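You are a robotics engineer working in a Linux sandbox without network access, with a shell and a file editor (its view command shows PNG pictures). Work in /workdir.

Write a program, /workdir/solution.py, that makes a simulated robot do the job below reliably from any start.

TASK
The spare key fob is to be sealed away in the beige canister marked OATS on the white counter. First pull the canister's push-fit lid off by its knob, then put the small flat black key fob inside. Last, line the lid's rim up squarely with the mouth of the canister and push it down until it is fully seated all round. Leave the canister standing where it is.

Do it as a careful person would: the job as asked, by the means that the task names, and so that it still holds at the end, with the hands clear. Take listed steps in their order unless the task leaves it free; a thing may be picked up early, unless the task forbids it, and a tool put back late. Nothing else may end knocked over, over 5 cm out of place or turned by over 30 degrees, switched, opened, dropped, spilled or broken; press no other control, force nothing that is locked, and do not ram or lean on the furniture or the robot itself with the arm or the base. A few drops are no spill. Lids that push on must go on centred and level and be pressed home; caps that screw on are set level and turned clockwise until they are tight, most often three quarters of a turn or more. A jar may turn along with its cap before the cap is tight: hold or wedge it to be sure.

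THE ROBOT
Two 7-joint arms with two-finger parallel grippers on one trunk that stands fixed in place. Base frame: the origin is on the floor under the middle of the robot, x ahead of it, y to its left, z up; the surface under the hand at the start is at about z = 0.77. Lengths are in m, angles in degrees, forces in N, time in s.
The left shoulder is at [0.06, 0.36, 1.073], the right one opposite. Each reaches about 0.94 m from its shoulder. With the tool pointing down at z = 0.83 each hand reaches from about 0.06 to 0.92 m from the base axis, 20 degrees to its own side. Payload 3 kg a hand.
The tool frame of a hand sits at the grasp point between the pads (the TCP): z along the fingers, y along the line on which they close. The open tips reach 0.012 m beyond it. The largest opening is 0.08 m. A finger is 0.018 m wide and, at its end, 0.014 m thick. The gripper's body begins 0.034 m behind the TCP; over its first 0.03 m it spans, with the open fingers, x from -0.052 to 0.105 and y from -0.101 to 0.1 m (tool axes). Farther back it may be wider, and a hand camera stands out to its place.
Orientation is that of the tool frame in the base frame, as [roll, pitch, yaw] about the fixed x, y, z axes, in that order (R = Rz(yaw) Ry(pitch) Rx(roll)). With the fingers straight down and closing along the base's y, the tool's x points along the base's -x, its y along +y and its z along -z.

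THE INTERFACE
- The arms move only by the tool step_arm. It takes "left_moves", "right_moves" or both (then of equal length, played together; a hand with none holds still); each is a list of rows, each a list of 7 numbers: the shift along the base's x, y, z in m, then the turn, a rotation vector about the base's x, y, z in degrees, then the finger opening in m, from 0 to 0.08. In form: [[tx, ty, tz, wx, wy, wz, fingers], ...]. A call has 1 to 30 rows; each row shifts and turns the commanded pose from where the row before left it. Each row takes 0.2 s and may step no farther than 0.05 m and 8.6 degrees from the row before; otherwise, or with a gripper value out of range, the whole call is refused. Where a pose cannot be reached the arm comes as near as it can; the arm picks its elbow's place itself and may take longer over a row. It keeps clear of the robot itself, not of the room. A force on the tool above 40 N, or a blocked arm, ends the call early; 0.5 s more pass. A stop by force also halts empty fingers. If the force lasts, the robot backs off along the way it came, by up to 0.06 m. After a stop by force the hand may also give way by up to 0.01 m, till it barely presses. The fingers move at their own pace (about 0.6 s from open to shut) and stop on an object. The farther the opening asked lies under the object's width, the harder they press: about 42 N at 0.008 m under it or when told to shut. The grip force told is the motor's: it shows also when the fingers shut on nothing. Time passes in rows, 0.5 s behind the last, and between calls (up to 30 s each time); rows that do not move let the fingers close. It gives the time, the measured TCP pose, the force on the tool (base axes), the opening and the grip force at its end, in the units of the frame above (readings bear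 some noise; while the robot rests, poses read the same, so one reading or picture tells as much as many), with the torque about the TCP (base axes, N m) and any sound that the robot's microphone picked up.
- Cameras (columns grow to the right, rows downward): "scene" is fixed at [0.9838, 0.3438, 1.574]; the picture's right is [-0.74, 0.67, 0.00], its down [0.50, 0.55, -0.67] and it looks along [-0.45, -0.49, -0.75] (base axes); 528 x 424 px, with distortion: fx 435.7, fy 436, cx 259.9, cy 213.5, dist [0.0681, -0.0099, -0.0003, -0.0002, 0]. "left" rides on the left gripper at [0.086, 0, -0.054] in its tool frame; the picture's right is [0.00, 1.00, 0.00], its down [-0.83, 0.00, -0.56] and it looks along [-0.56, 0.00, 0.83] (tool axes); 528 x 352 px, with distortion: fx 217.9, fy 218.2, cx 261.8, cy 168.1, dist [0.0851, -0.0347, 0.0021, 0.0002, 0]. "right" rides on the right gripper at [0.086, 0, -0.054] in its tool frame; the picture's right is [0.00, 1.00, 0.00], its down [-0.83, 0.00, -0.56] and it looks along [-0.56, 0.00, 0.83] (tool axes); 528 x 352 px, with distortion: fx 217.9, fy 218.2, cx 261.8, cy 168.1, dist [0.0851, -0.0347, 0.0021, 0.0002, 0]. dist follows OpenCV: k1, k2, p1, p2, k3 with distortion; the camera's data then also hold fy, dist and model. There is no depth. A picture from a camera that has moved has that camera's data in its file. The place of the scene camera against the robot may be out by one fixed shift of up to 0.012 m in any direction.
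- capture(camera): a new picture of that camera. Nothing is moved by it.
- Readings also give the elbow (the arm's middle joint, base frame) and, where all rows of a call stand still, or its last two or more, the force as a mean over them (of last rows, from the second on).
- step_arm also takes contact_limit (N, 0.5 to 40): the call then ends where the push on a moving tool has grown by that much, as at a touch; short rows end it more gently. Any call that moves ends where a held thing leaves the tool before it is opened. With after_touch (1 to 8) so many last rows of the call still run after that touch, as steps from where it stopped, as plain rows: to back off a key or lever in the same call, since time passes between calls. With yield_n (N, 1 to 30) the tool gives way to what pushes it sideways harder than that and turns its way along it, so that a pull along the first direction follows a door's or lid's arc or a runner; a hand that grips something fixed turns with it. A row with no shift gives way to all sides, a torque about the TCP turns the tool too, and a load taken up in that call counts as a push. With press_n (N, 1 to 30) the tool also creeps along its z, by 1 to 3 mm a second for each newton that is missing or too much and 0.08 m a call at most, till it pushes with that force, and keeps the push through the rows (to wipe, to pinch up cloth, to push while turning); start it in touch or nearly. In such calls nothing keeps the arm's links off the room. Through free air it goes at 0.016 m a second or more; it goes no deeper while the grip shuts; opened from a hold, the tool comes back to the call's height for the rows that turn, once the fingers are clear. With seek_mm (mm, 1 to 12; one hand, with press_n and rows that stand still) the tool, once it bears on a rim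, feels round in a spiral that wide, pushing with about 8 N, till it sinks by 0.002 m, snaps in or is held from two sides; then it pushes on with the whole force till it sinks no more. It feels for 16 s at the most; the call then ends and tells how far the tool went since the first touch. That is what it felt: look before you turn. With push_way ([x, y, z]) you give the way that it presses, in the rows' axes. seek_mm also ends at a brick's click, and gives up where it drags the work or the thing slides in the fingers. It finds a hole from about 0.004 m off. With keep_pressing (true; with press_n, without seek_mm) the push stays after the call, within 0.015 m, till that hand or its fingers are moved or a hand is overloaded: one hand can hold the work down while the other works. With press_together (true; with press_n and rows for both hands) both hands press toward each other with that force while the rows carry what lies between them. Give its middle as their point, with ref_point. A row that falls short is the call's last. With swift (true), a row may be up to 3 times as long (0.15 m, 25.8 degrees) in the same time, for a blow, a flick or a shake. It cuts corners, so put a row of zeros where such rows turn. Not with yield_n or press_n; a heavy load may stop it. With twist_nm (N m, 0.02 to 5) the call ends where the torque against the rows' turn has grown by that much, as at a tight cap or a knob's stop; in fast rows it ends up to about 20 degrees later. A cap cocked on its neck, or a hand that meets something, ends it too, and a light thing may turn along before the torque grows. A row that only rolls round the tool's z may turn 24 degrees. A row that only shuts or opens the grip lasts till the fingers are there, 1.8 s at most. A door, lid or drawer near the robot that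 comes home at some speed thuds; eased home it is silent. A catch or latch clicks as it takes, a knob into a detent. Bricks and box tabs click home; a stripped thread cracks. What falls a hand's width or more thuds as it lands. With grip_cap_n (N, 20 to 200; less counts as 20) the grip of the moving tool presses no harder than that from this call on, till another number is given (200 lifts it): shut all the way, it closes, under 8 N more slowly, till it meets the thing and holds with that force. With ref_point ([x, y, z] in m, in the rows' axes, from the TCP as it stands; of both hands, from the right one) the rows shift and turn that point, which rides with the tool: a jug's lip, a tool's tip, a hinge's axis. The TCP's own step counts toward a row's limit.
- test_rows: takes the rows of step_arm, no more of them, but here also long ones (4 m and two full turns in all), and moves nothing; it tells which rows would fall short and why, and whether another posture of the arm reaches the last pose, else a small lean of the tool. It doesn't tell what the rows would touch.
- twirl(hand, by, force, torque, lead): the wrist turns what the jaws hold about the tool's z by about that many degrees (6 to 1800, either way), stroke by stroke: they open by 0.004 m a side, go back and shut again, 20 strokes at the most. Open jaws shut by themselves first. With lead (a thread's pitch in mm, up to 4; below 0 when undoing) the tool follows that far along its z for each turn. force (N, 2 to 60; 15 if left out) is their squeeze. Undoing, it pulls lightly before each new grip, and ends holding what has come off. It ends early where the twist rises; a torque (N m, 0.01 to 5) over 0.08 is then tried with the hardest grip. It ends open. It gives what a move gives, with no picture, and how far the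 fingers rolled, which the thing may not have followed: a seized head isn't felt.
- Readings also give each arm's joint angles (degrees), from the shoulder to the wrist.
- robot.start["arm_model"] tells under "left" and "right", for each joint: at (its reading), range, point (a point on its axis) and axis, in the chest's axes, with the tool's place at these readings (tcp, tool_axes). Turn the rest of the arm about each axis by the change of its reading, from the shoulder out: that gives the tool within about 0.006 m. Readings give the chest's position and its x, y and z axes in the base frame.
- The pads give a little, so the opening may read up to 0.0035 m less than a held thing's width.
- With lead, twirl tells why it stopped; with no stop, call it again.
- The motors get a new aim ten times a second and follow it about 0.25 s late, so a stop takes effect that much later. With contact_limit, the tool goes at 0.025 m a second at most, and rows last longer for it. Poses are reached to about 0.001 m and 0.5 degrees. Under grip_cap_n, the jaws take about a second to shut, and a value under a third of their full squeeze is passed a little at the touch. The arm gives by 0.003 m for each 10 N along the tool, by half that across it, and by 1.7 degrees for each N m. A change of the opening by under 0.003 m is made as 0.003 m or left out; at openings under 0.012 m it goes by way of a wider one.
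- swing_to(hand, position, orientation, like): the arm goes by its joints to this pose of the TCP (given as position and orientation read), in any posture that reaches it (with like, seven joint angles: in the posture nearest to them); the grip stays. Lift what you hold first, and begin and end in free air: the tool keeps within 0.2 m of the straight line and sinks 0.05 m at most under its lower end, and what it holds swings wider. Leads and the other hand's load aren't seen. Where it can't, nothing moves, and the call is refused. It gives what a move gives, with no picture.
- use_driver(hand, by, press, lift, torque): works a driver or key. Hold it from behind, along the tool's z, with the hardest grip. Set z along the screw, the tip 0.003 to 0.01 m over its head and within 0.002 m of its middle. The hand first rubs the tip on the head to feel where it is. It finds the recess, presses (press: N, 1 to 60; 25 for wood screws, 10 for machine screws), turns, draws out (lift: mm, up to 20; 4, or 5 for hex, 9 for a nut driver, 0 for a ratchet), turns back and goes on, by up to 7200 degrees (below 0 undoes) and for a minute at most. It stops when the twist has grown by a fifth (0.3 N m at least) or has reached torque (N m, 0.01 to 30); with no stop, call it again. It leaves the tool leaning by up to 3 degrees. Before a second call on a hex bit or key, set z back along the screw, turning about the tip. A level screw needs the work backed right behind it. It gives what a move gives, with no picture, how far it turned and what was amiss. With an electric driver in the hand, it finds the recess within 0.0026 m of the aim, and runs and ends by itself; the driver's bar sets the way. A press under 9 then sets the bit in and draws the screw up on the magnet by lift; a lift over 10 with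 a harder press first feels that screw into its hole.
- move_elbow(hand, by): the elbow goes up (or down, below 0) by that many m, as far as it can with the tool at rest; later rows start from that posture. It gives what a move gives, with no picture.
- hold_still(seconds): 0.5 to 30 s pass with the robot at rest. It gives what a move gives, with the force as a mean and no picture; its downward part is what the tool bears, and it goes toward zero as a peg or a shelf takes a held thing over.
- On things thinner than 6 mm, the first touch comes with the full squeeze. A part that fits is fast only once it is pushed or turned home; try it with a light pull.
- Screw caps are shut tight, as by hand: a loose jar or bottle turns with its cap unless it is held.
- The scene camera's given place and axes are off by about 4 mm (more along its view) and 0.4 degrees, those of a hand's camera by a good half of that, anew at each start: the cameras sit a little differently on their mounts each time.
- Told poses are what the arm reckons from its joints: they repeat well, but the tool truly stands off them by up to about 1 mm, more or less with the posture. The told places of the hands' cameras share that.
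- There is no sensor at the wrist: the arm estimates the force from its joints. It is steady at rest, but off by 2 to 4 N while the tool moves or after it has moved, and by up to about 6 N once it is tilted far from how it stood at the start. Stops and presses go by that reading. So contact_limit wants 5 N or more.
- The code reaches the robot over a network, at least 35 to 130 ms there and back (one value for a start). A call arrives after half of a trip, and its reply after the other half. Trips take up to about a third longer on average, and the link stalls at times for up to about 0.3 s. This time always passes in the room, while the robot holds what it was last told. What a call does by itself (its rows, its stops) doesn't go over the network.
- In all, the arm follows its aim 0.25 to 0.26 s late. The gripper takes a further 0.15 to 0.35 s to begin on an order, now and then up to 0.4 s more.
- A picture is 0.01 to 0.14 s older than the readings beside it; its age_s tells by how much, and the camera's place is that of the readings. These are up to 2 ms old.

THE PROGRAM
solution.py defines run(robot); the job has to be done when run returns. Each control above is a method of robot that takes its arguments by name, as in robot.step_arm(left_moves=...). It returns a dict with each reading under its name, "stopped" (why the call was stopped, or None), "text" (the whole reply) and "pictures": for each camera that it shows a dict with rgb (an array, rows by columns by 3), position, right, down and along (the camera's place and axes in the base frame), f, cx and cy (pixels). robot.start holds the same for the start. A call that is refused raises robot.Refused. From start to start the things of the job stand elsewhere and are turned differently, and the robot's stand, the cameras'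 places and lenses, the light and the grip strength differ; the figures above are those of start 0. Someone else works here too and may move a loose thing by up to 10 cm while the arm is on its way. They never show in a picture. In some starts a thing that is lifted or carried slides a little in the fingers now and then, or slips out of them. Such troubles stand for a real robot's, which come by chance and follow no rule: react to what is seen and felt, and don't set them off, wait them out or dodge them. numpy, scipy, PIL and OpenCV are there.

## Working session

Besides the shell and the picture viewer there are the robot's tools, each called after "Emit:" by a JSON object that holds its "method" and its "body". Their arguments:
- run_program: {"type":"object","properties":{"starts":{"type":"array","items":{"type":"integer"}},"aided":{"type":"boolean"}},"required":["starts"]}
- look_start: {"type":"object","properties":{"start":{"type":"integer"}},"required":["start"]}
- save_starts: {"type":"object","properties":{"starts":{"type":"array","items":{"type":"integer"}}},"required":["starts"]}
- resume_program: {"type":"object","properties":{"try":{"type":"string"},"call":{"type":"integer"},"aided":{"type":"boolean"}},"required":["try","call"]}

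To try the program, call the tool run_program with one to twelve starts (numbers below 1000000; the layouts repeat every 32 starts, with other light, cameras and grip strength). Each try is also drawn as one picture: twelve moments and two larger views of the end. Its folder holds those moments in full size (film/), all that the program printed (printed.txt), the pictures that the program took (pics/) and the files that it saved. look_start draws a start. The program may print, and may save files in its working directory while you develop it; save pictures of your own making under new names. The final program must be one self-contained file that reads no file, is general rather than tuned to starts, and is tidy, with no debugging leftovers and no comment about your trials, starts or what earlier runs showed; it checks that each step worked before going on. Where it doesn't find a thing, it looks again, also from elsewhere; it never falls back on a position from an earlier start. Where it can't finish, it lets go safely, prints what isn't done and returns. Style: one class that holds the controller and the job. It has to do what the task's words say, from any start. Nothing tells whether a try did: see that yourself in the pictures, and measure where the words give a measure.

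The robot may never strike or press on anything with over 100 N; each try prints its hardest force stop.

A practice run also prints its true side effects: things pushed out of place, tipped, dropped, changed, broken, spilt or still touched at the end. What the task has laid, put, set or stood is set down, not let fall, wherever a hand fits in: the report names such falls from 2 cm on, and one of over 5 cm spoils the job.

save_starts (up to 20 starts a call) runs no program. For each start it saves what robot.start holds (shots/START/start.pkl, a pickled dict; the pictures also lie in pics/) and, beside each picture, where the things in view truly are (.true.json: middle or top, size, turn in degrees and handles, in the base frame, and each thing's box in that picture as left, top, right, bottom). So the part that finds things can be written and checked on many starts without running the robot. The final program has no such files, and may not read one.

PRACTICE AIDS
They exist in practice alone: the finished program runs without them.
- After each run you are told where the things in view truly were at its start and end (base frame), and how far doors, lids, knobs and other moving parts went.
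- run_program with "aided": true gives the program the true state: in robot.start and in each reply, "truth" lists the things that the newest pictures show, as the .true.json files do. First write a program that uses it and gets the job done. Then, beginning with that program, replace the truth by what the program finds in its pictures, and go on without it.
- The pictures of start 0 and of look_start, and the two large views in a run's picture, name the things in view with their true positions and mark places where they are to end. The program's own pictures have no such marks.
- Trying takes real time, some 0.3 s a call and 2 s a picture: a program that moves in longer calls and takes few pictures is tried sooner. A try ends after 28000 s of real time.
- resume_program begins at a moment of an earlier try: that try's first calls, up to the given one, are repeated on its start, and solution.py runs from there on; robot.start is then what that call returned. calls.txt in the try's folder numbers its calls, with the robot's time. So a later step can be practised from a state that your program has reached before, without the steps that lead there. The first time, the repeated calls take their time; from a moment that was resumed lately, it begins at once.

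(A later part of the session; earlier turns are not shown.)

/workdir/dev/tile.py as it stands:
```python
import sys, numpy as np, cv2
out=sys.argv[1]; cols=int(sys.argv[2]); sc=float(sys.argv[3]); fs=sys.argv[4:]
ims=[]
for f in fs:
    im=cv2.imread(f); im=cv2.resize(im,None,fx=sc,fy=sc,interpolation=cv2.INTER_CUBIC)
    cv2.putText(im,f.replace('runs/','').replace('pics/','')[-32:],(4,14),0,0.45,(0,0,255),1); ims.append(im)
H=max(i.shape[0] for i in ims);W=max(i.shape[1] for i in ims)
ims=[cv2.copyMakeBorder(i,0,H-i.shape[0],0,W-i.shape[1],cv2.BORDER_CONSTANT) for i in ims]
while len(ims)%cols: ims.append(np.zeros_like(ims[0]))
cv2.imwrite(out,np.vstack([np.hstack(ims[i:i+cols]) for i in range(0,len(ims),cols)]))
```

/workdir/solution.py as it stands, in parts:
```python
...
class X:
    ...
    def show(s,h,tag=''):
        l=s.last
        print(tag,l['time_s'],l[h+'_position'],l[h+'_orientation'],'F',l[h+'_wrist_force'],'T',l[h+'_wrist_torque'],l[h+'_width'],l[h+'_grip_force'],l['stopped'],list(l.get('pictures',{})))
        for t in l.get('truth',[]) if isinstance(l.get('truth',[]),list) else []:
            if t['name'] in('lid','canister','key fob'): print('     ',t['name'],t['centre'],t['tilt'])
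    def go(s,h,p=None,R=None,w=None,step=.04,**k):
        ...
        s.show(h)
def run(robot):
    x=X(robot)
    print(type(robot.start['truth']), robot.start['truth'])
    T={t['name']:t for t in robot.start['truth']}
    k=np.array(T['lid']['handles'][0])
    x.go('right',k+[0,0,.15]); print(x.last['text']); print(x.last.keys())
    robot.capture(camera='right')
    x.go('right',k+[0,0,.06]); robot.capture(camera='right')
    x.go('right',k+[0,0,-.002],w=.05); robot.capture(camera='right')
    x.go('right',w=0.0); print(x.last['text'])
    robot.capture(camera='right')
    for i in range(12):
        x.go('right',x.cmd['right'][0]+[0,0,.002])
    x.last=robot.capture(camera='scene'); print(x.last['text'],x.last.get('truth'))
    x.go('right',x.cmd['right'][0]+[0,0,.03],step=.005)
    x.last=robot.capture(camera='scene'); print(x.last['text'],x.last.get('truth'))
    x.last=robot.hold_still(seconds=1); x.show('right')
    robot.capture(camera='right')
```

View /workdir/dev/t.png

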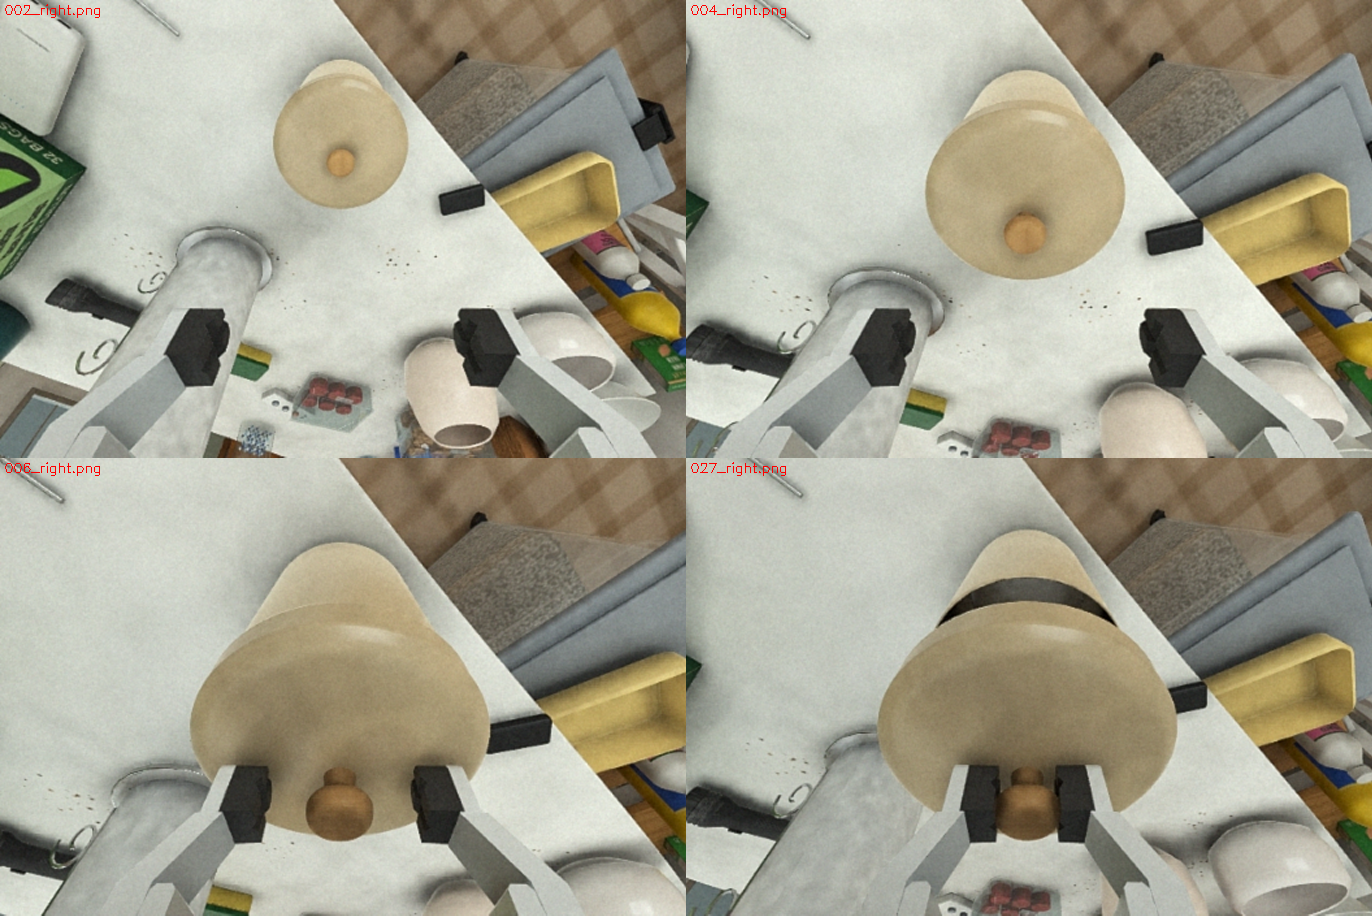

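```bash
cd /workdir; python3 - <<'E'
s=open('solution.py').read()
s=s[:s.index('def run(robot)')]
open('dev/xbase.py','w').write(s)
s+='''
def down(yaw): return Rot.from_euler('xyz',[180,0,180+yaw],degrees=True)
def run(robot):
    x=X(robot)
    T={t['name']:t for t in robot.start['truth']}
    k=np.array(T['lid']['handles'][0]); f=np.array(T['key fob']['centre']); fy=(T['key fob']['yaw']+90)%180-90
    x.go('left',x.cmd['left'][0]+[0,.1,0])
    x.go('right',k+[0,0,.08],w=.05)
    x.go('right',k+[0,0,.003],step=.02)
    x.go('right',w=0.0)
    g=x.cmd['right'][0].copy()
    for i in range(4):
        x.go('right',x.cmd['right'][0]+[0,0,.002])
    x.go('right',g+[0,0,.06],step=.01)
    x.go('right',g+[0,-.1,.08],step=.02); robot.capture(camera='right')
    x.go('right',g+[-.03,-.25,.08],step=.02); robot.capture(camera='right')
    x.last=robot.capture(camera='scene')
    x.go('left',[k[0],k[1],1.05]); robot.capture(camera='left')
    x.go('left',[k[0]+.08,k[1],1.0]); robot.capture(camera='left')
    x.go('left',[f[0],f[1]+.03,1.0],down(fy))
    x.go('left',[f[0],f[1],.86],down(fy),w=.06); robot.capture(camera='left')
    x.go('left',[f[0],f[1],.77],step=.01,contact_limit=5); robot.capture(camera='left')
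    x.go('left',x.cmd['left'][0]+[0,0,.002])
    x.go('left',w=0.0); robot.capture(camera='left')
    x.go('left',[f[0],f[1],.96],step=.03); robot.capture(camera='left')
    x.go('left',[k[0],k[1],.96],down(0),step=.03); robot.capture(camera='left')
    x.go('left',[k[0],k[1],.86],step=.01,contact_limit=5); robot.capture(camera='left'); robot.capture(camera='scene')
    x.go('left',x.cmd['left'][0]+[0,0,.003])
    x.go('left',w=0.048); print(x.last['text'].splitlines()[-3:])
    x.go('left',[k[0],k[1],1.0],step=.03); robot.capture(camera='left')
    x.go('left',[k[0]+.08,k[1],1.0]); robot.capture(camera='left')
    x.go('left',[.6,.25,1.1])
    x.go('right',g+[0,0,.06],step=.03)
    x.go('right',g+[0,0,.02],step=.02); robot.capture(camera='right')
    for i in range(14):
        x.go('right',x.cmd['right'][0]+[0,0,-.002])
        if x.last['stopped']: break
    print(x.last['text'].splitlines()[-3:])
    x.go('right',w=.05)
    x.go('right',g+[0,0,.1],step=.02); robot.capture(camera='right')
'''
open('solution.py','w').write(s)
E
```

```text
(no output)
```

Emit:
{"method": "run_program", "body": {"starts": [1], "aided": true}}

```text
start 1: the program ran to its end; ended at 69 s after 60 calls; force stops 0; side effects: chair canister was pushed out of place; chair canister is still touched; picture: runs/004_start1/film.png
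truly, at the start (base frame, m): canister middle [0.581, -0.134, 0.837], turned -123.0 degrees; key fob middle [0.657, 0.025, 0.776], turned 152.0 degrees; lid middle [0.581, -0.134, 0.913], turned -123.0 degrees; power bank middle [0.573, -0.382, 0.778], turned -133.0 degrees; plant stake middle [0.474, -0.29, 0.772], turned -132.0 degrees; paper towel roll middle [0.863, -0.24, 0.918], turned -135.0 degrees
truly, at the end (base frame, m): canister middle [0.6, 0.25, 1.063], turned -123.0 degrees; key fob middle [0.716, 0.037, 0.776], turned 152.0 degrees; lid middle [0.579, -0.133, 0.792], turned -123.0 degrees; plant stake middle [0.474, -0.29, 0.772], turned -132.0 degrees; paper towel roll middle [0.863, -0.24, 0.918], turned -135.0 degrees; paper towel stand middle [0.863, -0.24, 0.95], turned -95.0 degrees; power bank middle [0.573, -0.382, 0.778], turned -133.0 degrees
truly, parts that move: litter bin lid turns from 0 (shut) to 80 (open) degrees: -0 at the start, -0 to -0 on the way, -0 at the end
ister [0.6, 0.25, 1.063] 0
      key fob [0.716, 0.037, 0.776] 0
      lid [0.58, -0.134, 0.922] 0
 59.5 [0.5803, -0.1348, 0.9392] [180.0, 0.0, 180.0] F [0.1, -0.2, -1.2] T [-0.1, 0.08, 0.2] 0.0192 42.7 None []
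      canister [0.6, 0.25, 1.063] 0
      key fob [0.716, 0.037, 0.776] 0
      lid [0.58, -0.135, 0.92] 0
 60.3 [0.5801, -0.1349, 0.9367] [180.0, 0.0, 180.0] F [0.2, 0.5, -1.3] T [-0.12, 0.16, 0.19] 0.0192 43.3 None []
      canister [0.6, 0.25, 1.063] 0
      key fob [0.716, 0.037, 0.776] 0
      lid [0.58, -0.135, 0.917] 0
 61.2 [0.5802, -0.1349, 0.9353] [180.0, 0.0, 180.0] F [0.0, 0.2, -1.3] T [-0.14, 0.16, 0.18] 0.0192 43.2 None []
      canister [0.6, 0.25, 1.063] 0
      key fob [0.716, 0.037, 0.776] 0
      lid [0.58, -0.135, 0.916] 0
 62.0 [0.5803, -0.135, 0.9329] [180.0, 0.0, 180.0] F [-0.1, -0.1, -1.3] T [-0.13, 0.12, 0.18] 0.0192 43.2 None []
      canister [0.6, 0.25, 1.063] 0
      key fob [0.716, 0.037, 0.776] 0
      lid [0.58, -0.135, 0.913] 0
 62.8 [0.5802, -0.135, 0.9306] [180.0, 0.0, 180.0] F [0.1, -0.3, -1.5] T [-0.06, 0.09, 0.22] 0.0192 43.4 None []
      canister [0.6, 0.25, 1.063] 0
      key fob [0.716, 0.037, 0.776] 0
      lid [0.58, -0.135, 0.911] 0
 63.7 [0.5804, -0.1348, 0.9294] [180.0, 0.0, 180.0] F [0.3, -0.6, -1.4] T [-0.08, 0.1, 0.23] 0.0192 43.0 None []
      canister [0.6, 0.25, 1.063] 0
      key fob [0.716, 0.037, 0.776] 0
      lid [0.58, -0.135, 0.91] 0
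 64.5 [0.5804, -0.1346, 0.9271] [180.0, 0.0, 180.0] F [-0.3, -0.7, -1.2] T [-0.08, 0.04, 0.26] 0.0192 42.4 None []
      canister [0.6, 0.25, 1.063] 0
      key fob [0.716, 0.037, 0.776] 0
      lid [0.58, -0.135, 0.908] 0
 65.3 [0.5799, -0.1345, 0.9247] [180.0, 0.0, -179.9] F [-1.0, -0.8, -0.8] T [-0.04, -0.03, 0.27] 0.0192 43.0 None []
      canister [0.6, 0.25, 1.063] 0
      key fob [0.716, 0.037, 0.776] 0
      lid [0.58, -0.134, 0.905] 0
["right joints allow a turn about the tool's z of: [100.0, -270.0]", 'chest position: [0.0, -0.0002, 1.0728]', 'chest axes: [[1.0, 0.0, -0.0001], [0.0, 1.0, 0.0], [0.0001, 0.0, 1.0]]']
 66.5 [0.5798, -0.1351, 0.925] [180.0, 0.0, 180.0] F [-0.9, -0.9, -0.7] T [-0.01, -0.07, 0.2] 0.0502 0.1 None []
      canister [0.6, 0.25, 1.063] 0
      key fob [0.716, 0.037, 0.776] 0
      lid [0.579, -0.133, 0.792] 0
 68.4 [0.5795, -0.1353, 1.0325] [180.0, 0.0, 180.0] F [0.8, -0.7, -1.2] T [-0.05, 0.16, 0.05] 0.0502 0.0 None []
      canister [0.6, 0.25, 1.063] 0
      key fob [0.716, 0.037, 0.776] 0
      lid [0.579, -0.133, 0.792] 0
```

```bash
cd /workdir; cat > dev/pp.py <<'E'
import sys,re
out=[]
for l in open(sys.argv[1]):
    l=l.rstrip()
    if l.startswith('      '): out[-1]+=' |'+l.strip().replace('canister','C').replace('key fob','K').replace('lid','L')
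    else: out.append(l)
a=int(sys.argv[2]) if len(sys.argv)>2 else 0; b=int(sys.argv[3]) if len(sys.argv)>3 else None
print('\n'.join(re.sub(r' T \[.*?\]','',o).replace(', ',',').replace(' None []','') for o in out[a:b]))
E
python3 dev/pp.py runs/004_start1/printed.txt 0 30; cd runs/004_start1/pics; ls | grep png | tr '\n' ' '; python3 /workdir/dev/tile.py /workdir/dev/t.png 3 1 $(ls *.png | grep -v ^000)
```

```text
 1.2 [0.5988,0.2366,1.1343] [-179.9,0.0,-180.0] F [1.0,0.3,-0.8] 0.0799 0.1 |C [0.581,-0.134,0.837] 0 |K [0.657,0.025,0.776] 0 |L [0.581,-0.134,0.913] 0
 4.0 [0.5806,-0.1356,1.0105] [180.0,0.0,180.0] F [0.9,-0.6,-0.4] 0.0499 0.0 |C [0.581,-0.134,0.837] 0 |K [0.657,0.025,0.776] 0 |L [0.581,-0.134,0.913] 0
 6.2 [0.5808,-0.1348,0.9325] [180.0,0.0,180.0] F [-0.5,0.0,0.9] 0.0499 0.1 |C [0.581,-0.134,0.837] 0 |K [0.657,0.025,0.776] 0 |L [0.581,-0.134,0.913] 0
 7.9 [0.5808,-0.1346,0.9326] [180.0,0.0,180.0] F [-0.2,0.0,0.8] 0.0192 42.6 |C [0.58,-0.134,0.837] 0 |K [0.657,0.025,0.776] 0 |L [0.581,-0.134,0.913] 0
 8.7 [0.5807,-0.1345,0.9344] [180.0,0.0,180.0] F [-0.3,0.2,-0.1] 0.0192 42.8 |C [0.58,-0.134,0.837] 0 |K [0.657,0.025,0.776] 0 |L [0.581,-0.134,0.915] 0
 9.6 [0.5809,-0.1345,0.9366] [180.0,0.0,180.0] F [-0.1,0.5,-0.1] 0.0192 42.4 |C [0.58,-0.134,0.837] 0 |K [0.657,0.025,0.776] 0 |L [0.581,-0.134,0.917] 0
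 10.4 [0.581,-0.1344,0.9386] [180.0,0.0,180.0] F [0.0,0.6,-0.2] 0.0192 43.2 |C [0.58,-0.134,0.837] 0 |K [0.657,0.025,0.776] 0 |L [0.581,-0.134,0.919] 0
 11.2 [0.581,-0.1344,0.9408] [180.0,0.0,180.0] F [-0.2,0.4,-0.2] 0.0192 43.2 |C [0.58,-0.134,0.837] 0 |K [0.657,0.025,0.776] 0 |L [0.581,-0.134,0.921] 0
 13.0 [0.5804,-0.1347,0.9931] [180.0,0.0,180.0] F [-0.3,-0.7,-1.9] 0.0192 42.7 |C [0.58,-0.134,0.837] 0 |K [0.657,0.025,0.776] 0 |L [0.58,-0.134,0.974] 0
 14.9 [0.5805,-0.235,1.013] [180.0,0.0,180.0] F [0.6,-0.1,-1.5] 0.0192 43.1 |C [0.58,-0.134,0.837] 0 |K [0.657,0.025,0.776] 0 |L [0.58,-0.235,0.994] 0
 17.2 [0.5502,-0.3856,1.0133] [180.0,0.0,180.0] F [-0.8,1.5,-1.6] 0.0192 42.6 |C [0.58,-0.134,0.837] 0 |K [0.657,0.025,0.776] 0 |L [0.55,-0.385,0.994] 0
 20.1 [0.5811,-0.1349,1.0505] [179.8,0.0,-179.9] F [-0.2,3.3,-2.3] 0.0799 0.1 |C [0.58,-0.134,0.837] 0 |K [0.657,0.025,0.776] 0 |L [0.55,-0.385,0.993] 0
 21.4 [0.6612,-0.1351,1.0008] [180.0,-0.1,180.0] F [0.7,1.6,-0.5] 0.0799 0.1 |C [0.58,-0.134,0.837] 0 |K [0.657,0.025,0.776] 0 |L [0.55,-0.385,0.993] 0
 23.9 [0.6574,0.0527,1.0005] [179.8,0.1,152.0] F [-0.8,0.4,-0.5] 0.0799 0.1 |C [0.58,-0.134,0.837] 0 |K [0.657,0.025,0.776] 0 |L [0.55,-0.385,0.993] 0
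 26.1 [0.6571,0.0243,0.8611] [179.8,0.1,152.0] F [0.4,0.0,-0.3] 0.06 0.0 |C [0.58,-0.134,0.837] 0 |K [0.657,0.025,0.776] 0 |L [0.55,-0.385,0.993] 0
 30.4 [0.6574,0.0249,0.7822] [179.9,0.0,152.0] F [-0.2,-0.2,0.3] 0.06 0.0 stopped in row 9 (left hand): the force on the tool changed by as much as was asked; the commanded pose now lies on the row's line,as far along as the tool got [] |C [0.58,-0.134,0.837] 0 |K [0.716,0.037,0.776] 0 |L [0.55,-0.385,0.993] 0
 31.3 [0.6573,0.025,0.7844] [179.8,0.1,152.0] F [-0.1,0.8,-1.2] 0.06 0.0 |C [0.58,-0.134,0.837] 0 |K [0.716,0.037,0.776] 0 |L [0.55,-0.385,0.993] 0
 32.9 [0.6573,0.025,0.7842] [179.8,0.1,152.0] F [-0.1,0.9,-1.1] 0.0 33.2 |C [0.58,-0.134,0.837] 0 |K [0.716,0.037,0.776] 0 |L [0.55,-0.385,0.993] 0
 34.9 [0.6569,0.0248,0.9601] [179.8,0.1,152.0] F [1.4,0.3,-1.3] 0.0 33.8 |C [0.58,-0.134,0.837] 0 |K [0.716,0.037,0.776] 0 |L [0.55,-0.385,0.993] 0
 37.0 [0.5805,-0.1348,0.9595] [-180.0,-0.2,-179.9] F [0.5,0.4,-1.2] 0.0 33.5 |C [0.58,-0.134,0.837] 0 |K [0.716,0.037,0.776] 0 |L [0.55,-0.385,0.993] 0
 41.7 [0.5808,-0.1344,0.8707] [179.9,-0.1,-180.0] F [0.4,1.8,-1.3] 0.0 33.7 stopped in row 10 (left hand): the force on the tool changed by as much as was asked; the commanded pose now lies on the row's line,as far along as the tool got [] |C [0.581,-0.134,0.837] 0 |K [0.716,0.037,0.776] 0 |L [0.55,-0.385,0.993] 0
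 42.8 [0.5809,-0.134,0.874] [-180.0,-0.2,-180.0] F [0.2,1.4,-0.7] 0.0 33.1 |C [0.581,-0.134,0.837] 0 |K [0.716,0.037,0.776] 0 |L [0.55,-0.385,0.993] 0
 44.2 [0.5808,-0.134,0.8737] [-180.0,-0.2,-180.0] F [0.1,0.9,-0.7] 0.0456 0.1 |C [0.581,-0.134,0.838] 0 |K [0.716,0.037,0.776] 0 |L [0.55,-0.385,0.993] 0
["left joints allow a turn about the tool's z of: [280.0,-90.0]",'chest position: [-0.0001,-0.0002,1.0728]','chest axes: [[1.0,0.0,0.0],[0.0,1.0,0.0],[0.0,0.0,1.0]]']
 45.9 [0.5811,-0.1337,0.9988] [-180.0,-0.2,-180.0] F [0.9,1.0,-2.7] 0.0456 0.0 |C [0.581,-0.134,0.962] 0 |K [0.716,0.037,0.776] 0 |L [0.55,-0.385,0.993] 0
 47.0 [0.6608,-0.1338,1.0006] [-180.0,-0.3,-180.0] F [-0.8,1.2,-2.2] 0.0456 0.0 |C [0.66,-0.134,0.964] 0 |K [0.716,0.037,0.776] 0 |L [0.55,-0.385,0.993] 0
 50.0 [0.5999,0.25,1.0999] [-179.8,-0.2,-180.0] F [-0.2,0.1,-3.3] 0.0456 0.0 |C [0.6,0.25,1.064] 0 |K [0.716,0.037,0.776] 0 |L [0.55,-0.385,0.993] 0
 52.4 [0.5797,-0.1349,0.9922] [180.0,0.0,180.0] F [-1.6,-0.6,-1.8] 0.0192 42.4 |C [0.6,0.249,1.063] 0 |K [0.716,0.037,0.776] 0 |L [0.579,-0.135,0.973] 0
 53.6 [0.58,-0.1349,0.9531] [180.0,0.0,180.0] F [-1.3,-0.5,-0.5] 0.0192 42.8 |C [0.6,0.25,1.063] 0 |K [0.716,0.037,0.776] 0 |L [0.58,-0.135,0.934] 0
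 54.6 [0.5799,-0.1351,0.9508] [180.0,0.0,180.0] F [-1.0,0.1,-0.2] 0.0192 43.2 |C [0.6,0.25,1.063] 0 |K [0.716,0.037,0.776] 0 |L [0.58,-0.135,0.931] 0
000_left.png 000_right.png 000_scene.png 013_right.png 016_right.png 017_scene.png 019_left.png 021_left.png 025_left.png 028_left.png 031_left.png 033_left.png 036_left.png 038_left.png 039_scene.png 043_left.png 046_left.png 051_right.png 070_right.png 
```

View /workdir/dev/t.png

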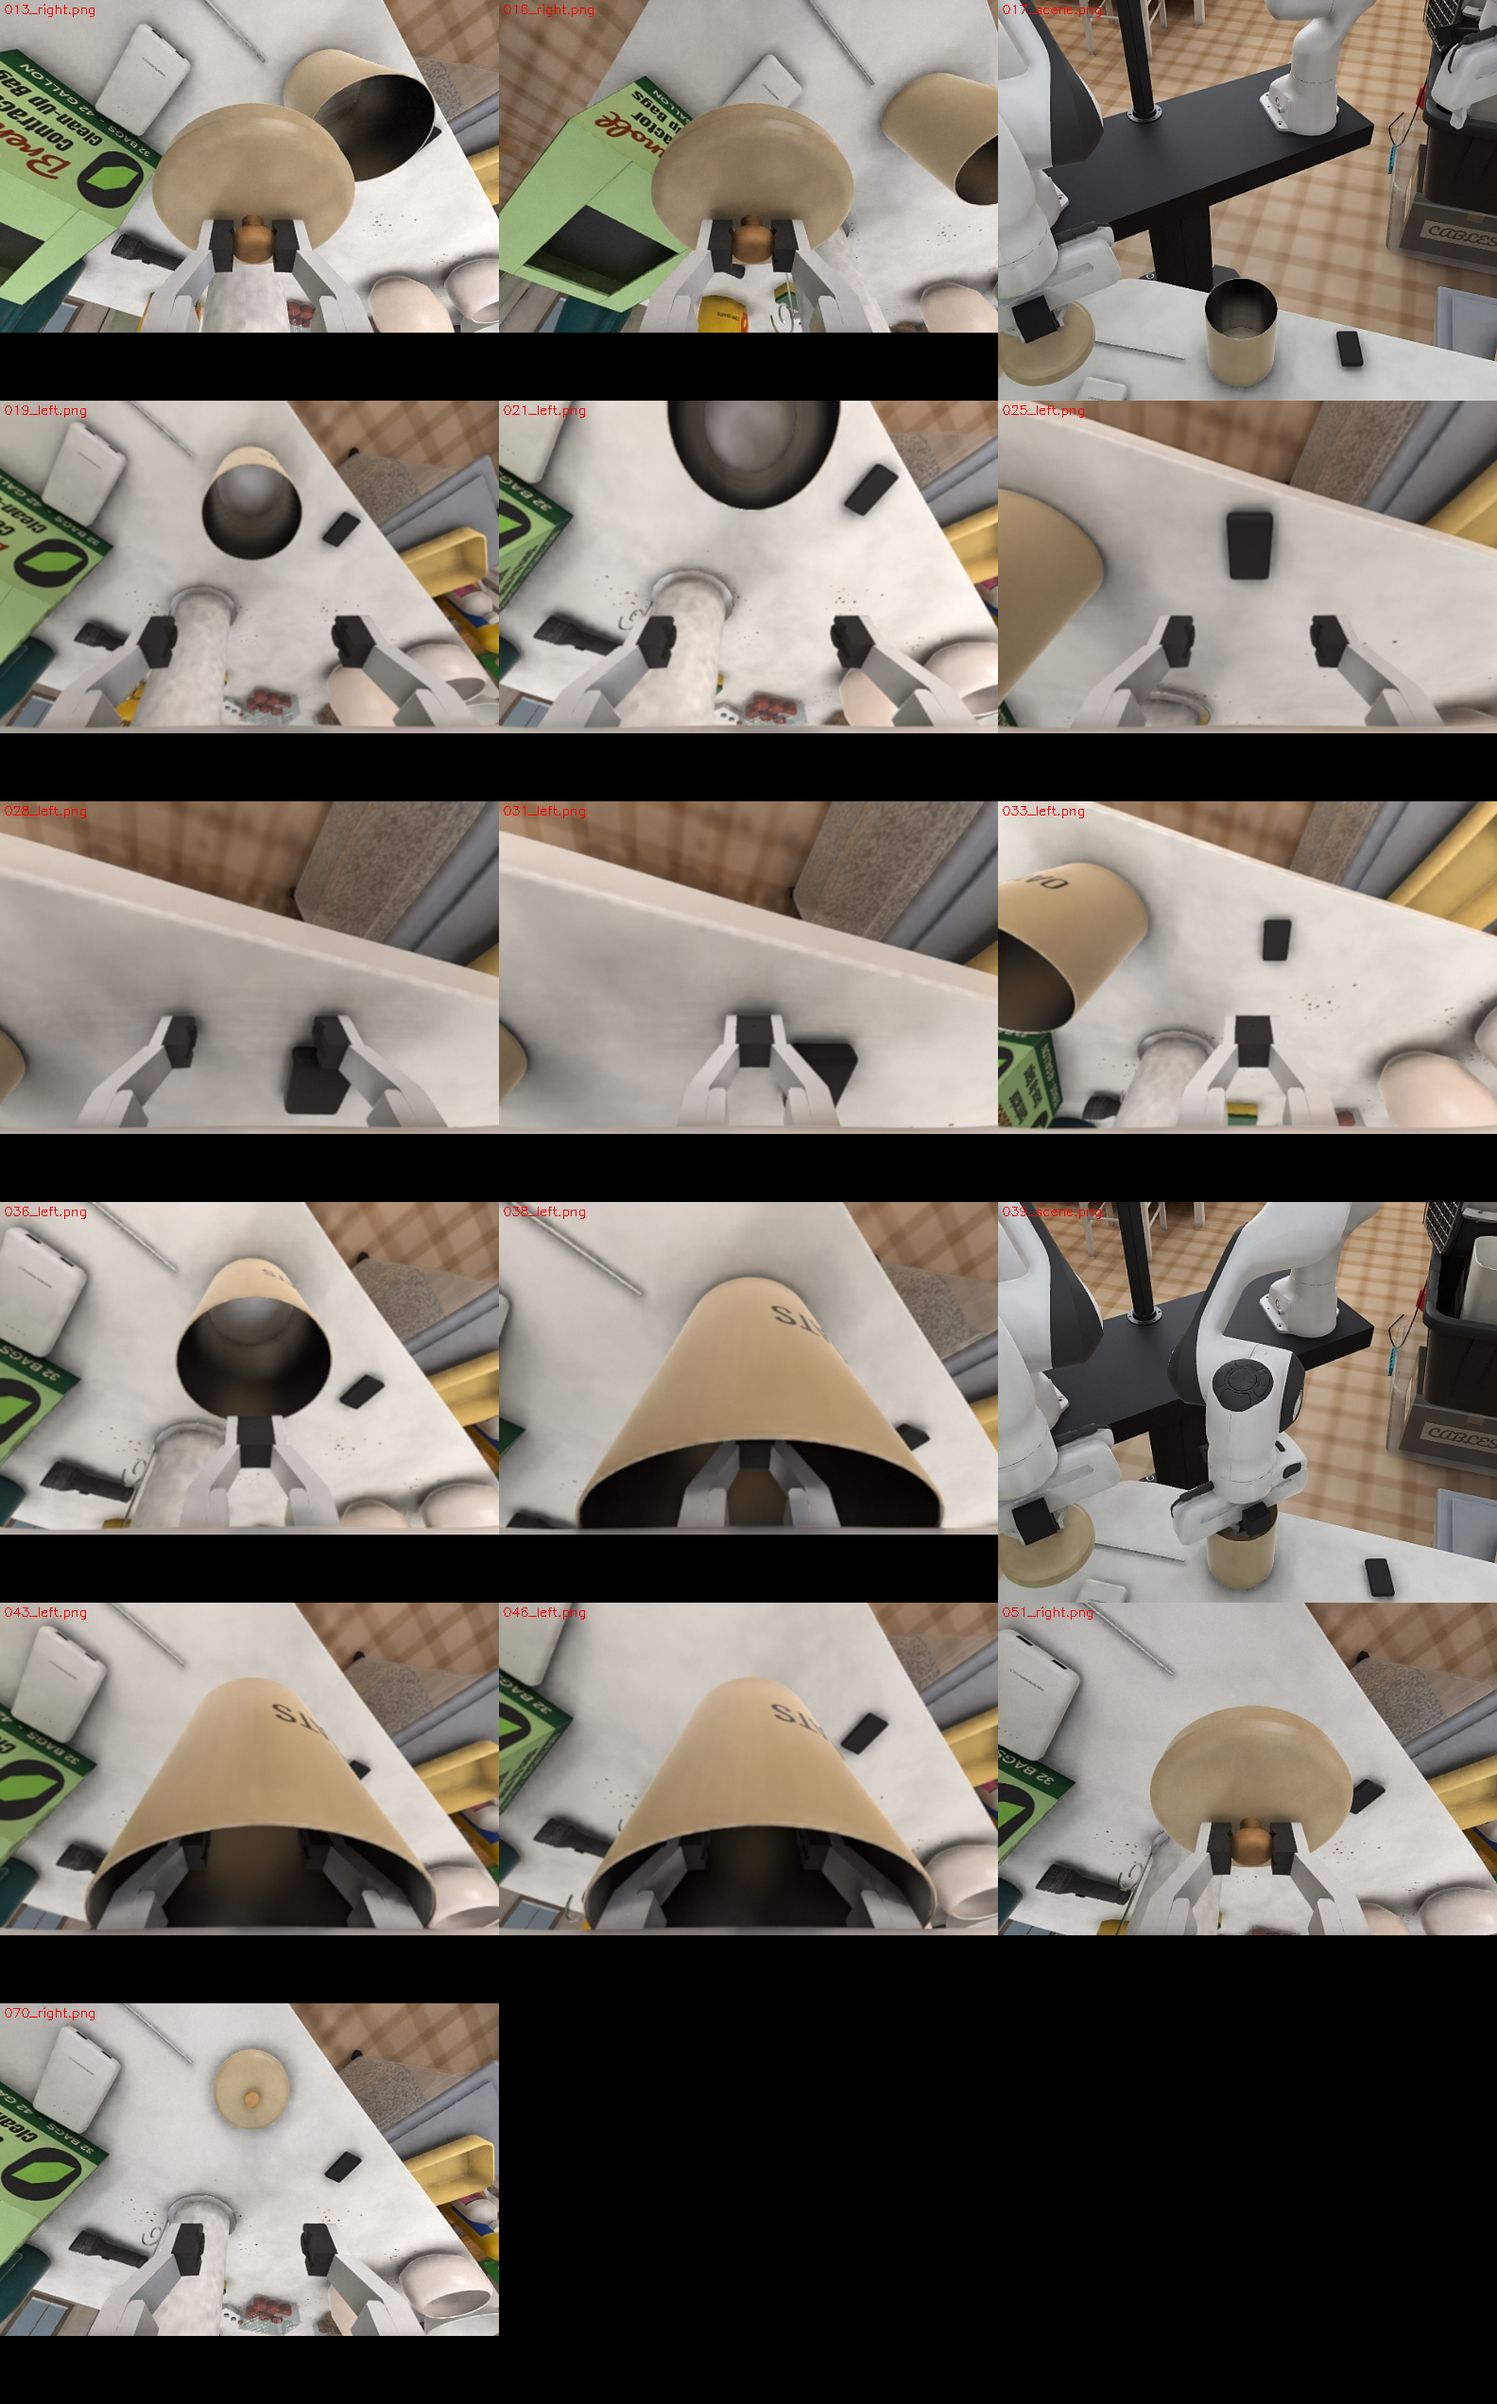

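```bash
cd /workdir; python3 - <<'E'
s=open('dev/xbase.py').read()
s+='''
def down(yaw): return Rot.from_euler('xyz',[180,0,180+yaw],degrees=True)
def run(robot):
    x=X(robot)
    tr=lambda: {t['name']:t for t in x.last['truth']}
    T=tr()
    k=np.array(T['lid']['handles'][0])
    x.go('left',x.cmd['left'][0]+[0,.1,0])
    x.go('right',k+[0,0,.08],w=.05)
    x.go('right',k+[0,0,.003],step=.02)
    x.go('right',w=0.0)
    g=x.cmd['right'][0].copy()
    x.go('right',g+[0,0,.06],step=.005)
    x.go('right',g+[-.03,-.25,.08],step=.02)
    for i in range(3):
        T=tr(); f=np.array(T['key fob']['centre']); fy=(T['key fob']['yaw']+90)%180-90
        x.go('left',[f[0],f[1]+.02,1.0],down(fy))
        x.go('left',[f[0],f[1],.81],down(fy),w=.06)
        if np.linalg.norm(f-tr()['key fob']['centre'])<.003: break
    x.go('left',[f[0],f[1],.784],step=.01)
    x.go('left',w=0.0); robot.capture(camera='left')
    x.go('left',[f[0],f[1],.96],step=.03); robot.capture(camera='left')
    x.go('left',[k[0],k[1],.96],down(0),step=.03); robot.capture(camera='left')
    x.go('left',[k[0],k[1],.882],step=.01,contact_limit=5); robot.capture(camera='left')
    x.go('left',w=0.040); print(x.last['text'].splitlines()[-3:])
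    x.go('left',[k[0],k[1],1.0],step=.03); robot.capture(camera='left')
    x.go('left',[k[0]+.06,k[1],1.03]); robot.capture(camera='left')
    x.go('left',[.6,.25,1.1])
    x.go('right',g+[0,0,.06],step=.03)
    x.go('right',g+[0,0,.02],step=.02); robot.capture(camera='right')
    for i in range(14):
        x.go('right',x.cmd['right'][0]+[0,0,-.002])
        if x.last['stopped']: break
    print(x.last['text'].splitlines()[-3:])
    x.go('right',w=.05)
    x.go('right',g+[0,0,.1],step=.02); robot.capture(camera='right')
'''
open('solution.py','w').write(s)
E
```

```text
(no output)
```

Emit:
{"method": "run_program", "body": {"starts": [3], "aided": true}}

```text
start 3: the program ran to its end; ended at 54 s after 43 calls; force stops 0; side effects: none; picture: runs/005_start3/film.png
truly, at the start (base frame, m): canister middle [0.595, -0.124, 0.837], turned 167.0 degrees; key fob middle [0.672, 0.045, 0.776], turned 32.0 degrees; lid middle [0.595, -0.124, 0.913], turned 167.0 degrees; paper towel roll middle [0.863, -0.24, 0.918], turned -135.0 degrees; power bank middle [0.573, -0.382, 0.778], turned -133.0 degrees; plant stake middle [0.474, -0.29, 0.772], turned -132.0 degrees
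truly, at the end (base frame, m): canister middle [0.595, -0.123, 0.837], turned 167.0 degrees; key fob middle [0.596, -0.121, 0.78], turned 0.0 degrees; lid middle [0.595, -0.123, 0.912], turned 166.0 degrees; paper towel roll middle [0.863, -0.24, 0.918], turned -135.0 degrees; plant stake middle [0.474, -0.29, 0.772], turned -132.0 degrees; paper towel stand middle [0.863, -0.24, 0.95], turned -95.0 degrees; power bank middle [0.573, -0.382, 0.778], turned -133.0 degrees
truly, parts that move: litter bin lid turns from 0 (shut) to 80 (open) degrees: -0 at the start, -0 to -0 on the way, -0 at the end
 0.78] 0
      lid [0.595, -0.123, 0.92] 2
 44.1 [0.5957, -0.123, 0.9389] [-180.0, 0.0, 179.9] F [-0.2, -0.2, -0.8] T [0.01, -0.08, -0.03] 0.0195 29.7 None []
      canister [0.595, -0.124, 0.837] 0
      key fob [0.595, -0.121, 0.78] 0
      lid [0.595, -0.123, 0.918] 2
 44.9 [0.5956, -0.123, 0.9367] [179.9, 0.1, 179.9] F [-0.2, 0.1, -0.2] T [0.07, -0.13, 0.01] 0.0195 30.3 None []
      canister [0.595, -0.124, 0.837] 0
      key fob [0.595, -0.121, 0.78] 0
      lid [0.595, -0.123, 0.916] 2
 45.8 [0.5957, -0.1229, 0.9356] [179.9, 0.1, 179.9] F [-0.5, 0.1, 1.3] T [0.1, -0.15, 0.03] 0.0195 30.0 None []
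      canister [0.595, -0.124, 0.837] 0
      key fob [0.595, -0.121, 0.78] 0
      lid [0.595, -0.123, 0.915] 2
 46.6 [0.5958, -0.1228, 0.9351] [179.7, 0.0, 180.0] F [-0.9, -0.3, 4.0] T [0.18, -0.1, 0.05] 0.0195 29.9 None []
      canister [0.595, -0.124, 0.838] 0
      key fob [0.595, -0.121, 0.78] 0
      lid [0.595, -0.123, 0.914] 2
 47.4 [0.5956, -0.1236, 0.9337] [179.5, 0.2, -180.0] F [-0.8, -0.3, 5.9] T [0.26, -0.09, 0.06] 0.0195 30.1 None []
      canister [0.595, -0.124, 0.838] 0
      key fob [0.596, -0.122, 0.78] 0
      lid [0.595, -0.123, 0.913] 1
 48.2 [0.5961, -0.1233, 0.9338] [179.6, 0.3, -180.0] F [-2.1, -1.5, 11.0] T [0.18, -0.04, 0.11] 0.0195 30.5 None []
      canister [0.595, -0.123, 0.838] 0
      key fob [0.596, -0.121, 0.78] 0
      lid [0.595, -0.123, 0.913] 1
 49.1 [0.5964, -0.1229, 0.9337] [179.7, 0.4, 179.9] F [-1.6, -2.1, 13.5] T [0.08, -0.01, 0.02] 0.0195 29.6 None []
      canister [0.595, -0.123, 0.838] 0
      key fob [0.596, -0.121, 0.78] 0
      lid [0.596, -0.123, 0.913] 1
 49.9 [0.5963, -0.1231, 0.9336] [179.6, 0.4, 179.9] F [-1.6, -1.6, 15.9] T [0.06, -0.07, 0.03] 0.0195 30.3 None []
      canister [0.595, -0.123, 0.837] 0
      key fob [0.596, -0.121, 0.78] 0
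      lid [0.595, -0.123, 0.913] 1
["right joints allow a turn about the tool's z of: [100.0, -270.0]", 'chest position: [-0.0002, -0.0002, 1.0731]', 'chest axes: [[1.0, 0.0, 0.0003], [0.0, 1.0, 0.0], [-0.0003, 0.0, 1.0]]']
 51.6 [0.5963, -0.123, 0.9334] [179.5, 0.4, -180.0] F [0.6, 0.9, 0.0] T [0.01, 0.02, 0.02] 0.0495 0.0 None []
      canister [0.595, -0.123, 0.837] 0
      key fob [0.596, -0.121, 0.78] 0
      lid [0.595, -0.123, 0.912] 0
 53.4 [0.5947, -0.1234, 1.0328] [180.0, 0.2, 179.9] F [0.3, 0.3, -1.3] T [-0.01, -0.04, 0.01] 0.0495 0.0 None []
      canister [0.595, -0.123, 0.837] 0
      key fob [0.596, -0.121, 0.78] 0
      lid [0.595, -0.123, 0.912] 0
```

```bash
cd /workdir; python3 dev/pp.py runs/005_start3/printed.txt 0 26 | cut -c1-200; cd runs/005_start3/pics; python3 /workdir/dev/tile.py /workdir/dev/t.png 3 0.9 $(ls *.png | grep -v ^000 | sed -n '1p;3p;4p;5p;6p;7p')
```

```text
 1.2 [0.5413,0.195,1.1944] [-179.9,0.0,-180.0] F [1.1,0.7,-0.1] 0.08 0.0 |C [0.595,-0.124,0.837] 0 |K [0.672,0.045,0.776] 0 |L [0.595,-0.124,0.913] 0
 3.2 [0.5948,-0.1235,1.01] [-179.9,0.0,179.9] F [0.7,0.2,0.0] 0.0499 0.1 |C [0.595,-0.124,0.837] 0 |K [0.672,0.045,0.776] 0 |L [0.595,-0.124,0.913] 0
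 4.6 [0.5954,-0.1235,0.9333] [-180.0,0.0,179.9] F [-0.3,0.6,0.0] 0.0499 0.0 |C [0.595,-0.124,0.837] 0 |K [0.672,0.045,0.776] 0 |L [0.595,-0.124,0.913] 0
 6.2 [0.5954,-0.1237,0.9331] [-180.0,0.0,179.9] F [-0.1,0.5,0.0] 0.0196 30.0 |C [0.595,-0.124,0.837] 0 |K [0.672,0.045,0.776] 0 |L [0.595,-0.123,0.913] 0
 9.4 [0.5949,-0.124,0.9934] [-180.0,0.0,179.9] F [0.1,0.5,-1.5] 0.0196 29.6 |C [0.595,-0.124,0.837] 0 |K [0.672,0.045,0.776] 0 |L [0.594,-0.124,0.973] 0
 12.7 [0.5654,-0.373,1.0127] [-180.0,0.1,179.9] F [-0.2,1.5,-1.0] 0.0195 29.9 |C [0.595,-0.124,0.837] 0 |K [0.672,0.045,0.776] 0 |L [0.565,-0.374,0.992] 2
 14.7 [0.672,0.0655,1.0004] [179.9,0.0,-148.2] F [0.6,2.1,1.2] 0.08 0.1 |C [0.595,-0.124,0.837] 0 |K [0.672,0.045,0.776] 0 |L [0.565,-0.374,0.992] 2
 16.3 [0.6724,0.0449,0.8104] [180.0,0.0,-148.2] F [0.1,1.2,0.8] 0.06 0.1 |C [0.595,-0.124,0.837] 0 |K [0.672,0.045,0.776] 0 |L [0.565,-0.374,0.992] 2
 17.5 [0.6717,0.0453,0.7845] [179.9,0.0,-148.3] F [-0.3,1.5,0.4] 0.06 0.1 |C [0.595,-0.124,0.837] 0 |K [0.672,0.045,0.776] 0 |L [0.565,-0.374,0.992] 2
 18.7 [0.6716,0.0454,0.7844] [179.9,-0.1,-148.2] F [-0.4,1.7,0.2] 0.0342 29.8 |C [0.595,-0.124,0.837] 0 |K [0.672,0.046,0.776] 0 |L [0.565,-0.374,0.992] 2
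 20.7 [0.6714,0.045,0.9595] [179.9,-0.1,-148.2] F [0.0,2.4,-1.1] 0.0342 30.4 |C [0.595,-0.124,0.837] 0 |K [0.672,0.045,0.951] 0 |L [0.565,-0.374,0.992] 2
 22.8 [0.5954,-0.1235,0.9597] [179.8,0.1,-180.0] F [2.3,0.9,0.2] 0.0342 30.2 |C [0.595,-0.124,0.837] 0 |K [0.595,-0.123,0.951] 0 |L [0.565,-0.374,0.992] 2
 26.7 [0.5949,-0.1239,0.8827] [179.9,0.2,-179.9] F [1.7,0.8,0.3] 0.0342 30.3 |C [0.595,-0.124,0.837] 0 |K [0.595,-0.124,0.874] 0 |L [0.565,-0.374,0.992] 2
 28.4 [0.595,-0.1239,0.8818] [179.9,0.2,-179.9] F [1.1,1.1,-0.2] 0.0402 0.1 |C [0.595,-0.124,0.837] 0 |K [0.595,-0.121,0.78] 0 |L [0.565,-0.374,0.992] 2
['chest position: [0.0001,-0.0002,1.0731]','chest axes: [[1.0,0.0,0.0],[0.0,1.0,0.0],[0.0,0.0,1.0]]','heard: thud']
 29.8 [0.5947,-0.1237,1.0001] [179.9,0.1,-179.9] F [1.8,1.4,-0.5] 0.0402 0.0 |C [0.595,-0.124,0.837] 0 |K [0.595,-0.121,0.78] 0 |L [0.565,-0.374,0.992] 2
 31.0 [0.6551,-0.1233,1.0302] [179.9,0.0,-179.9] F [0.6,0.3,-0.4] 0.0402 0.1 |C [0.595,-0.124,0.837] 0 |K [0.595,-0.121,0.78] 0 |L [0.565,-0.374,0.992] 2
 34.5 [0.6,0.25,1.1002] [179.9,0.1,-179.9] F [1.2,1.3,0.3] 0.0402 0.0 |C [0.595,-0.124,0.837] 0 |K [0.595,-0.121,0.78] 0 |L [0.565,-0.374,0.992] 2
 36.9 [0.5947,-0.123,0.9919] [-180.0,0.0,179.9] F [-0.2,-0.5,-0.9] 0.0195 30.3 |C [0.595,-0.124,0.837] 0 |K [0.595,-0.121,0.78] 0 |L [0.594,-0.123,0.971] 3
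 38.1 [0.5955,-0.1231,0.9527] [-180.0,0.1,179.9] F [1.1,0.4,-0.5] 0.0195 29.9 |C [0.595,-0.124,0.837] 0 |K [0.595,-0.121,0.78] 0 |L [0.595,-0.124,0.932] 2
 39.1 [0.5956,-0.1232,0.9503] [-180.0,0.0,179.9] F [1.6,0.7,-0.9] 0.0195 30.0 |C [0.595,-0.124,0.837] 0 |K [0.595,-0.121,0.78] 0 |L [0.595,-0.124,0.93] 2
 39.9 [0.5955,-0.1232,0.9491] [-180.0,0.1,179.9] F [1.7,0.6,-0.6] 0.0195 29.9 |C [0.595,-0.124,0.837] 0 |K [0.595,-0.121,0.78] 0 |L [0.595,-0.124,0.928] 2
 40.8 [0.5954,-0.1231,0.9465] [-180.0,0.1,179.9] F [0.5,1.2,-0.2] 0.0195 29.8 |C [0.595,-0.124,0.837] 0 |K [0.595,-0.121,0.78] 0 |L [0.595,-0.124,0.926] 2
 41.6 [0.5956,-0.1229,0.9446] [-180.0,0.0,179.9] F [0.5,0.9,-0.2] 0.0195 30.2 |C [0.595,-0.124,0.837] 0 |K [0.595,-0.121,0.78] 0 |L [0.595,-0.123,0.924] 2
 42.4 [0.5958,-0.1229,0.9432] [-180.0,0.0,179.9] F [0.2,0.3,0.0] 0.0195 30.2 |C [0.595,-0.124,0.837] 0 |K [0.595,-0.121,0.78] 0 |L [0.595,-0.123,0.922] 2
 43.3 [0.5955,-0.1232,0.9405] [-180.0,0.0,179.9] F [-0.3,0.2,-0.3] 0.0195 29.9 |C [0.595,-0.124,0.837] 0 |K [0.595,-0.121,0.78] 0 |L [0.595,-0.123,0.92] 2
```

View /workdir/dev/t.png

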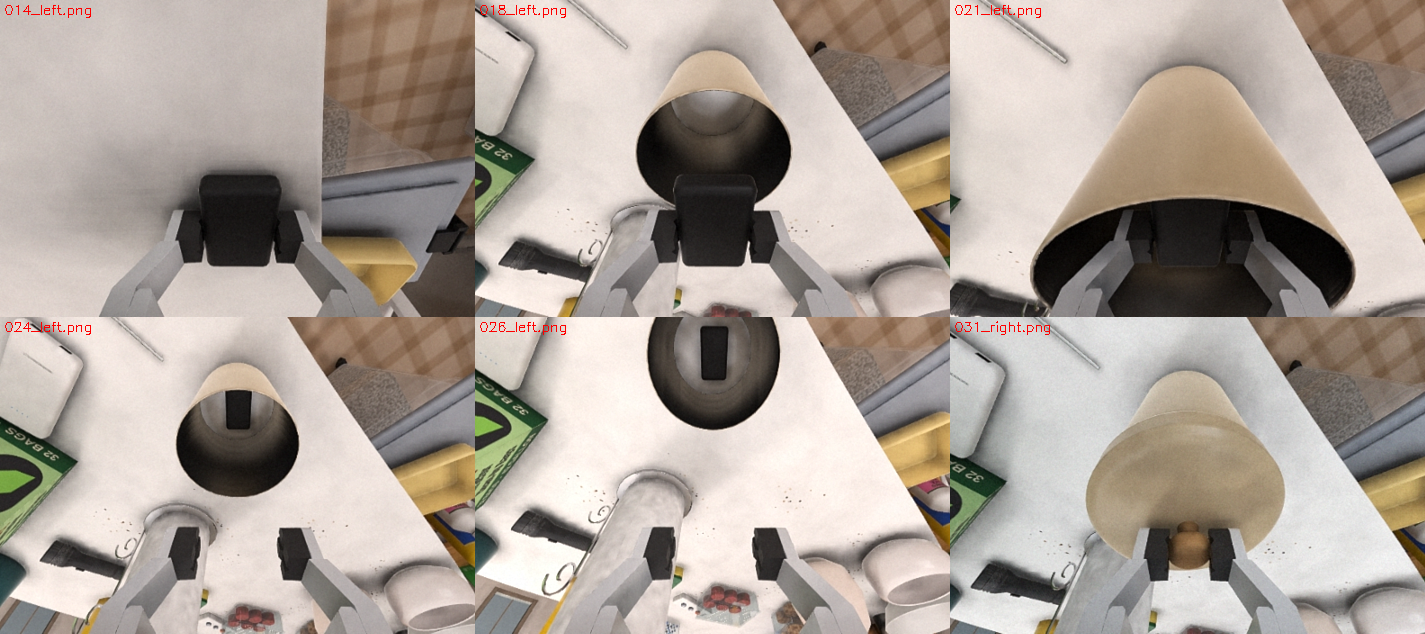

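```bash
cd /workdir; python3 - <<'E'
s=open('dev/xbase.py').read()
s=s.replace("list(l.get('pictures',{})))","[a for a in l['text'].splitlines() if a.startswith('heard')])")
open('dev/xbase.py','w').write(s)
s+='''
def ori(yaw,tilt=0): return Rot.from_euler('z',yaw,degrees=True)*Rot.from_euler('y',-tilt,degrees=True)*Rot.from_euler('xyz',[180,0,180],degrees=True)
def run(robot):
    x=X(robot)
    tr=lambda: {t['name']:t for t in x.last['truth']}
    for rows in ([[0.1,0,-.1,0,0,0,.08]],[[0.4,0,-.3,0,0,0,.08]],[[0,0,0,0,0,170,.08]],[[0,0,0,0,0,-100,.08],[0,0,0,0,0,-100,.08],[.3,0,-.4,0,-30,0,.08]]):
        r=robot.test_rows(left_moves=rows); print({k:v for k,v in r.items() if k!='truth'})
    k=np.array(tr()['lid']['handles'][0])
    x.go('left',x.cmd['left'][0]+[0,.1,0])
    x.go('right',k+[0,0,.03],w=.05)
    k=np.array(tr()['lid']['handles'][0])
    x.go('right',k+[0,0,.03],w=.05)
    x.go('right',k+[0,0,.003],step=.02)
    x.go('right',w=0.0)
    g=x.cmd['right'][0].copy()
    x.go('right',g+[0,0,.03],step=.005)
    for off in ([0,.001],[0,.002],[0,.003],[0,.005],[.002,0],[.004,0],[-.004,0]):
        c=np.array(tr()['lid']['centre'])-np.array(tr()['canister']['centre'])
        p=x.cmd['right'][0].copy(); p[:2]+=np.array(off)-c[:2]; p[2]=g[2]+.022
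        print('OFFSET',off)
        x.go('right',p); p=p.copy(); p[2]=g[2]-.003
        x.go('right',p,step=.002,contact_limit=6)
        p[2]=g[2]+.03
        x.go('right',p,step=.005)
    x.go('right',g+[0,0,.2],step=.02)
    x.go('left',[g[0],g[1]+.25,1.1],ori(-90,0))
    x.go('left',[g[0],g[1]+.13,1.15],ori(-90,56)); robot.capture(camera='left')
    x.go('left',[g[0],g[1]+.13,1.05],ori(-90,56)); robot.capture(camera='left')
    x.go('left',[g[0],g[1]+.13,0.98],ori(-90,56)); robot.capture(camera='left')
'''
open('solution.py','w').write(s)
E
```

```text
(no output)
```

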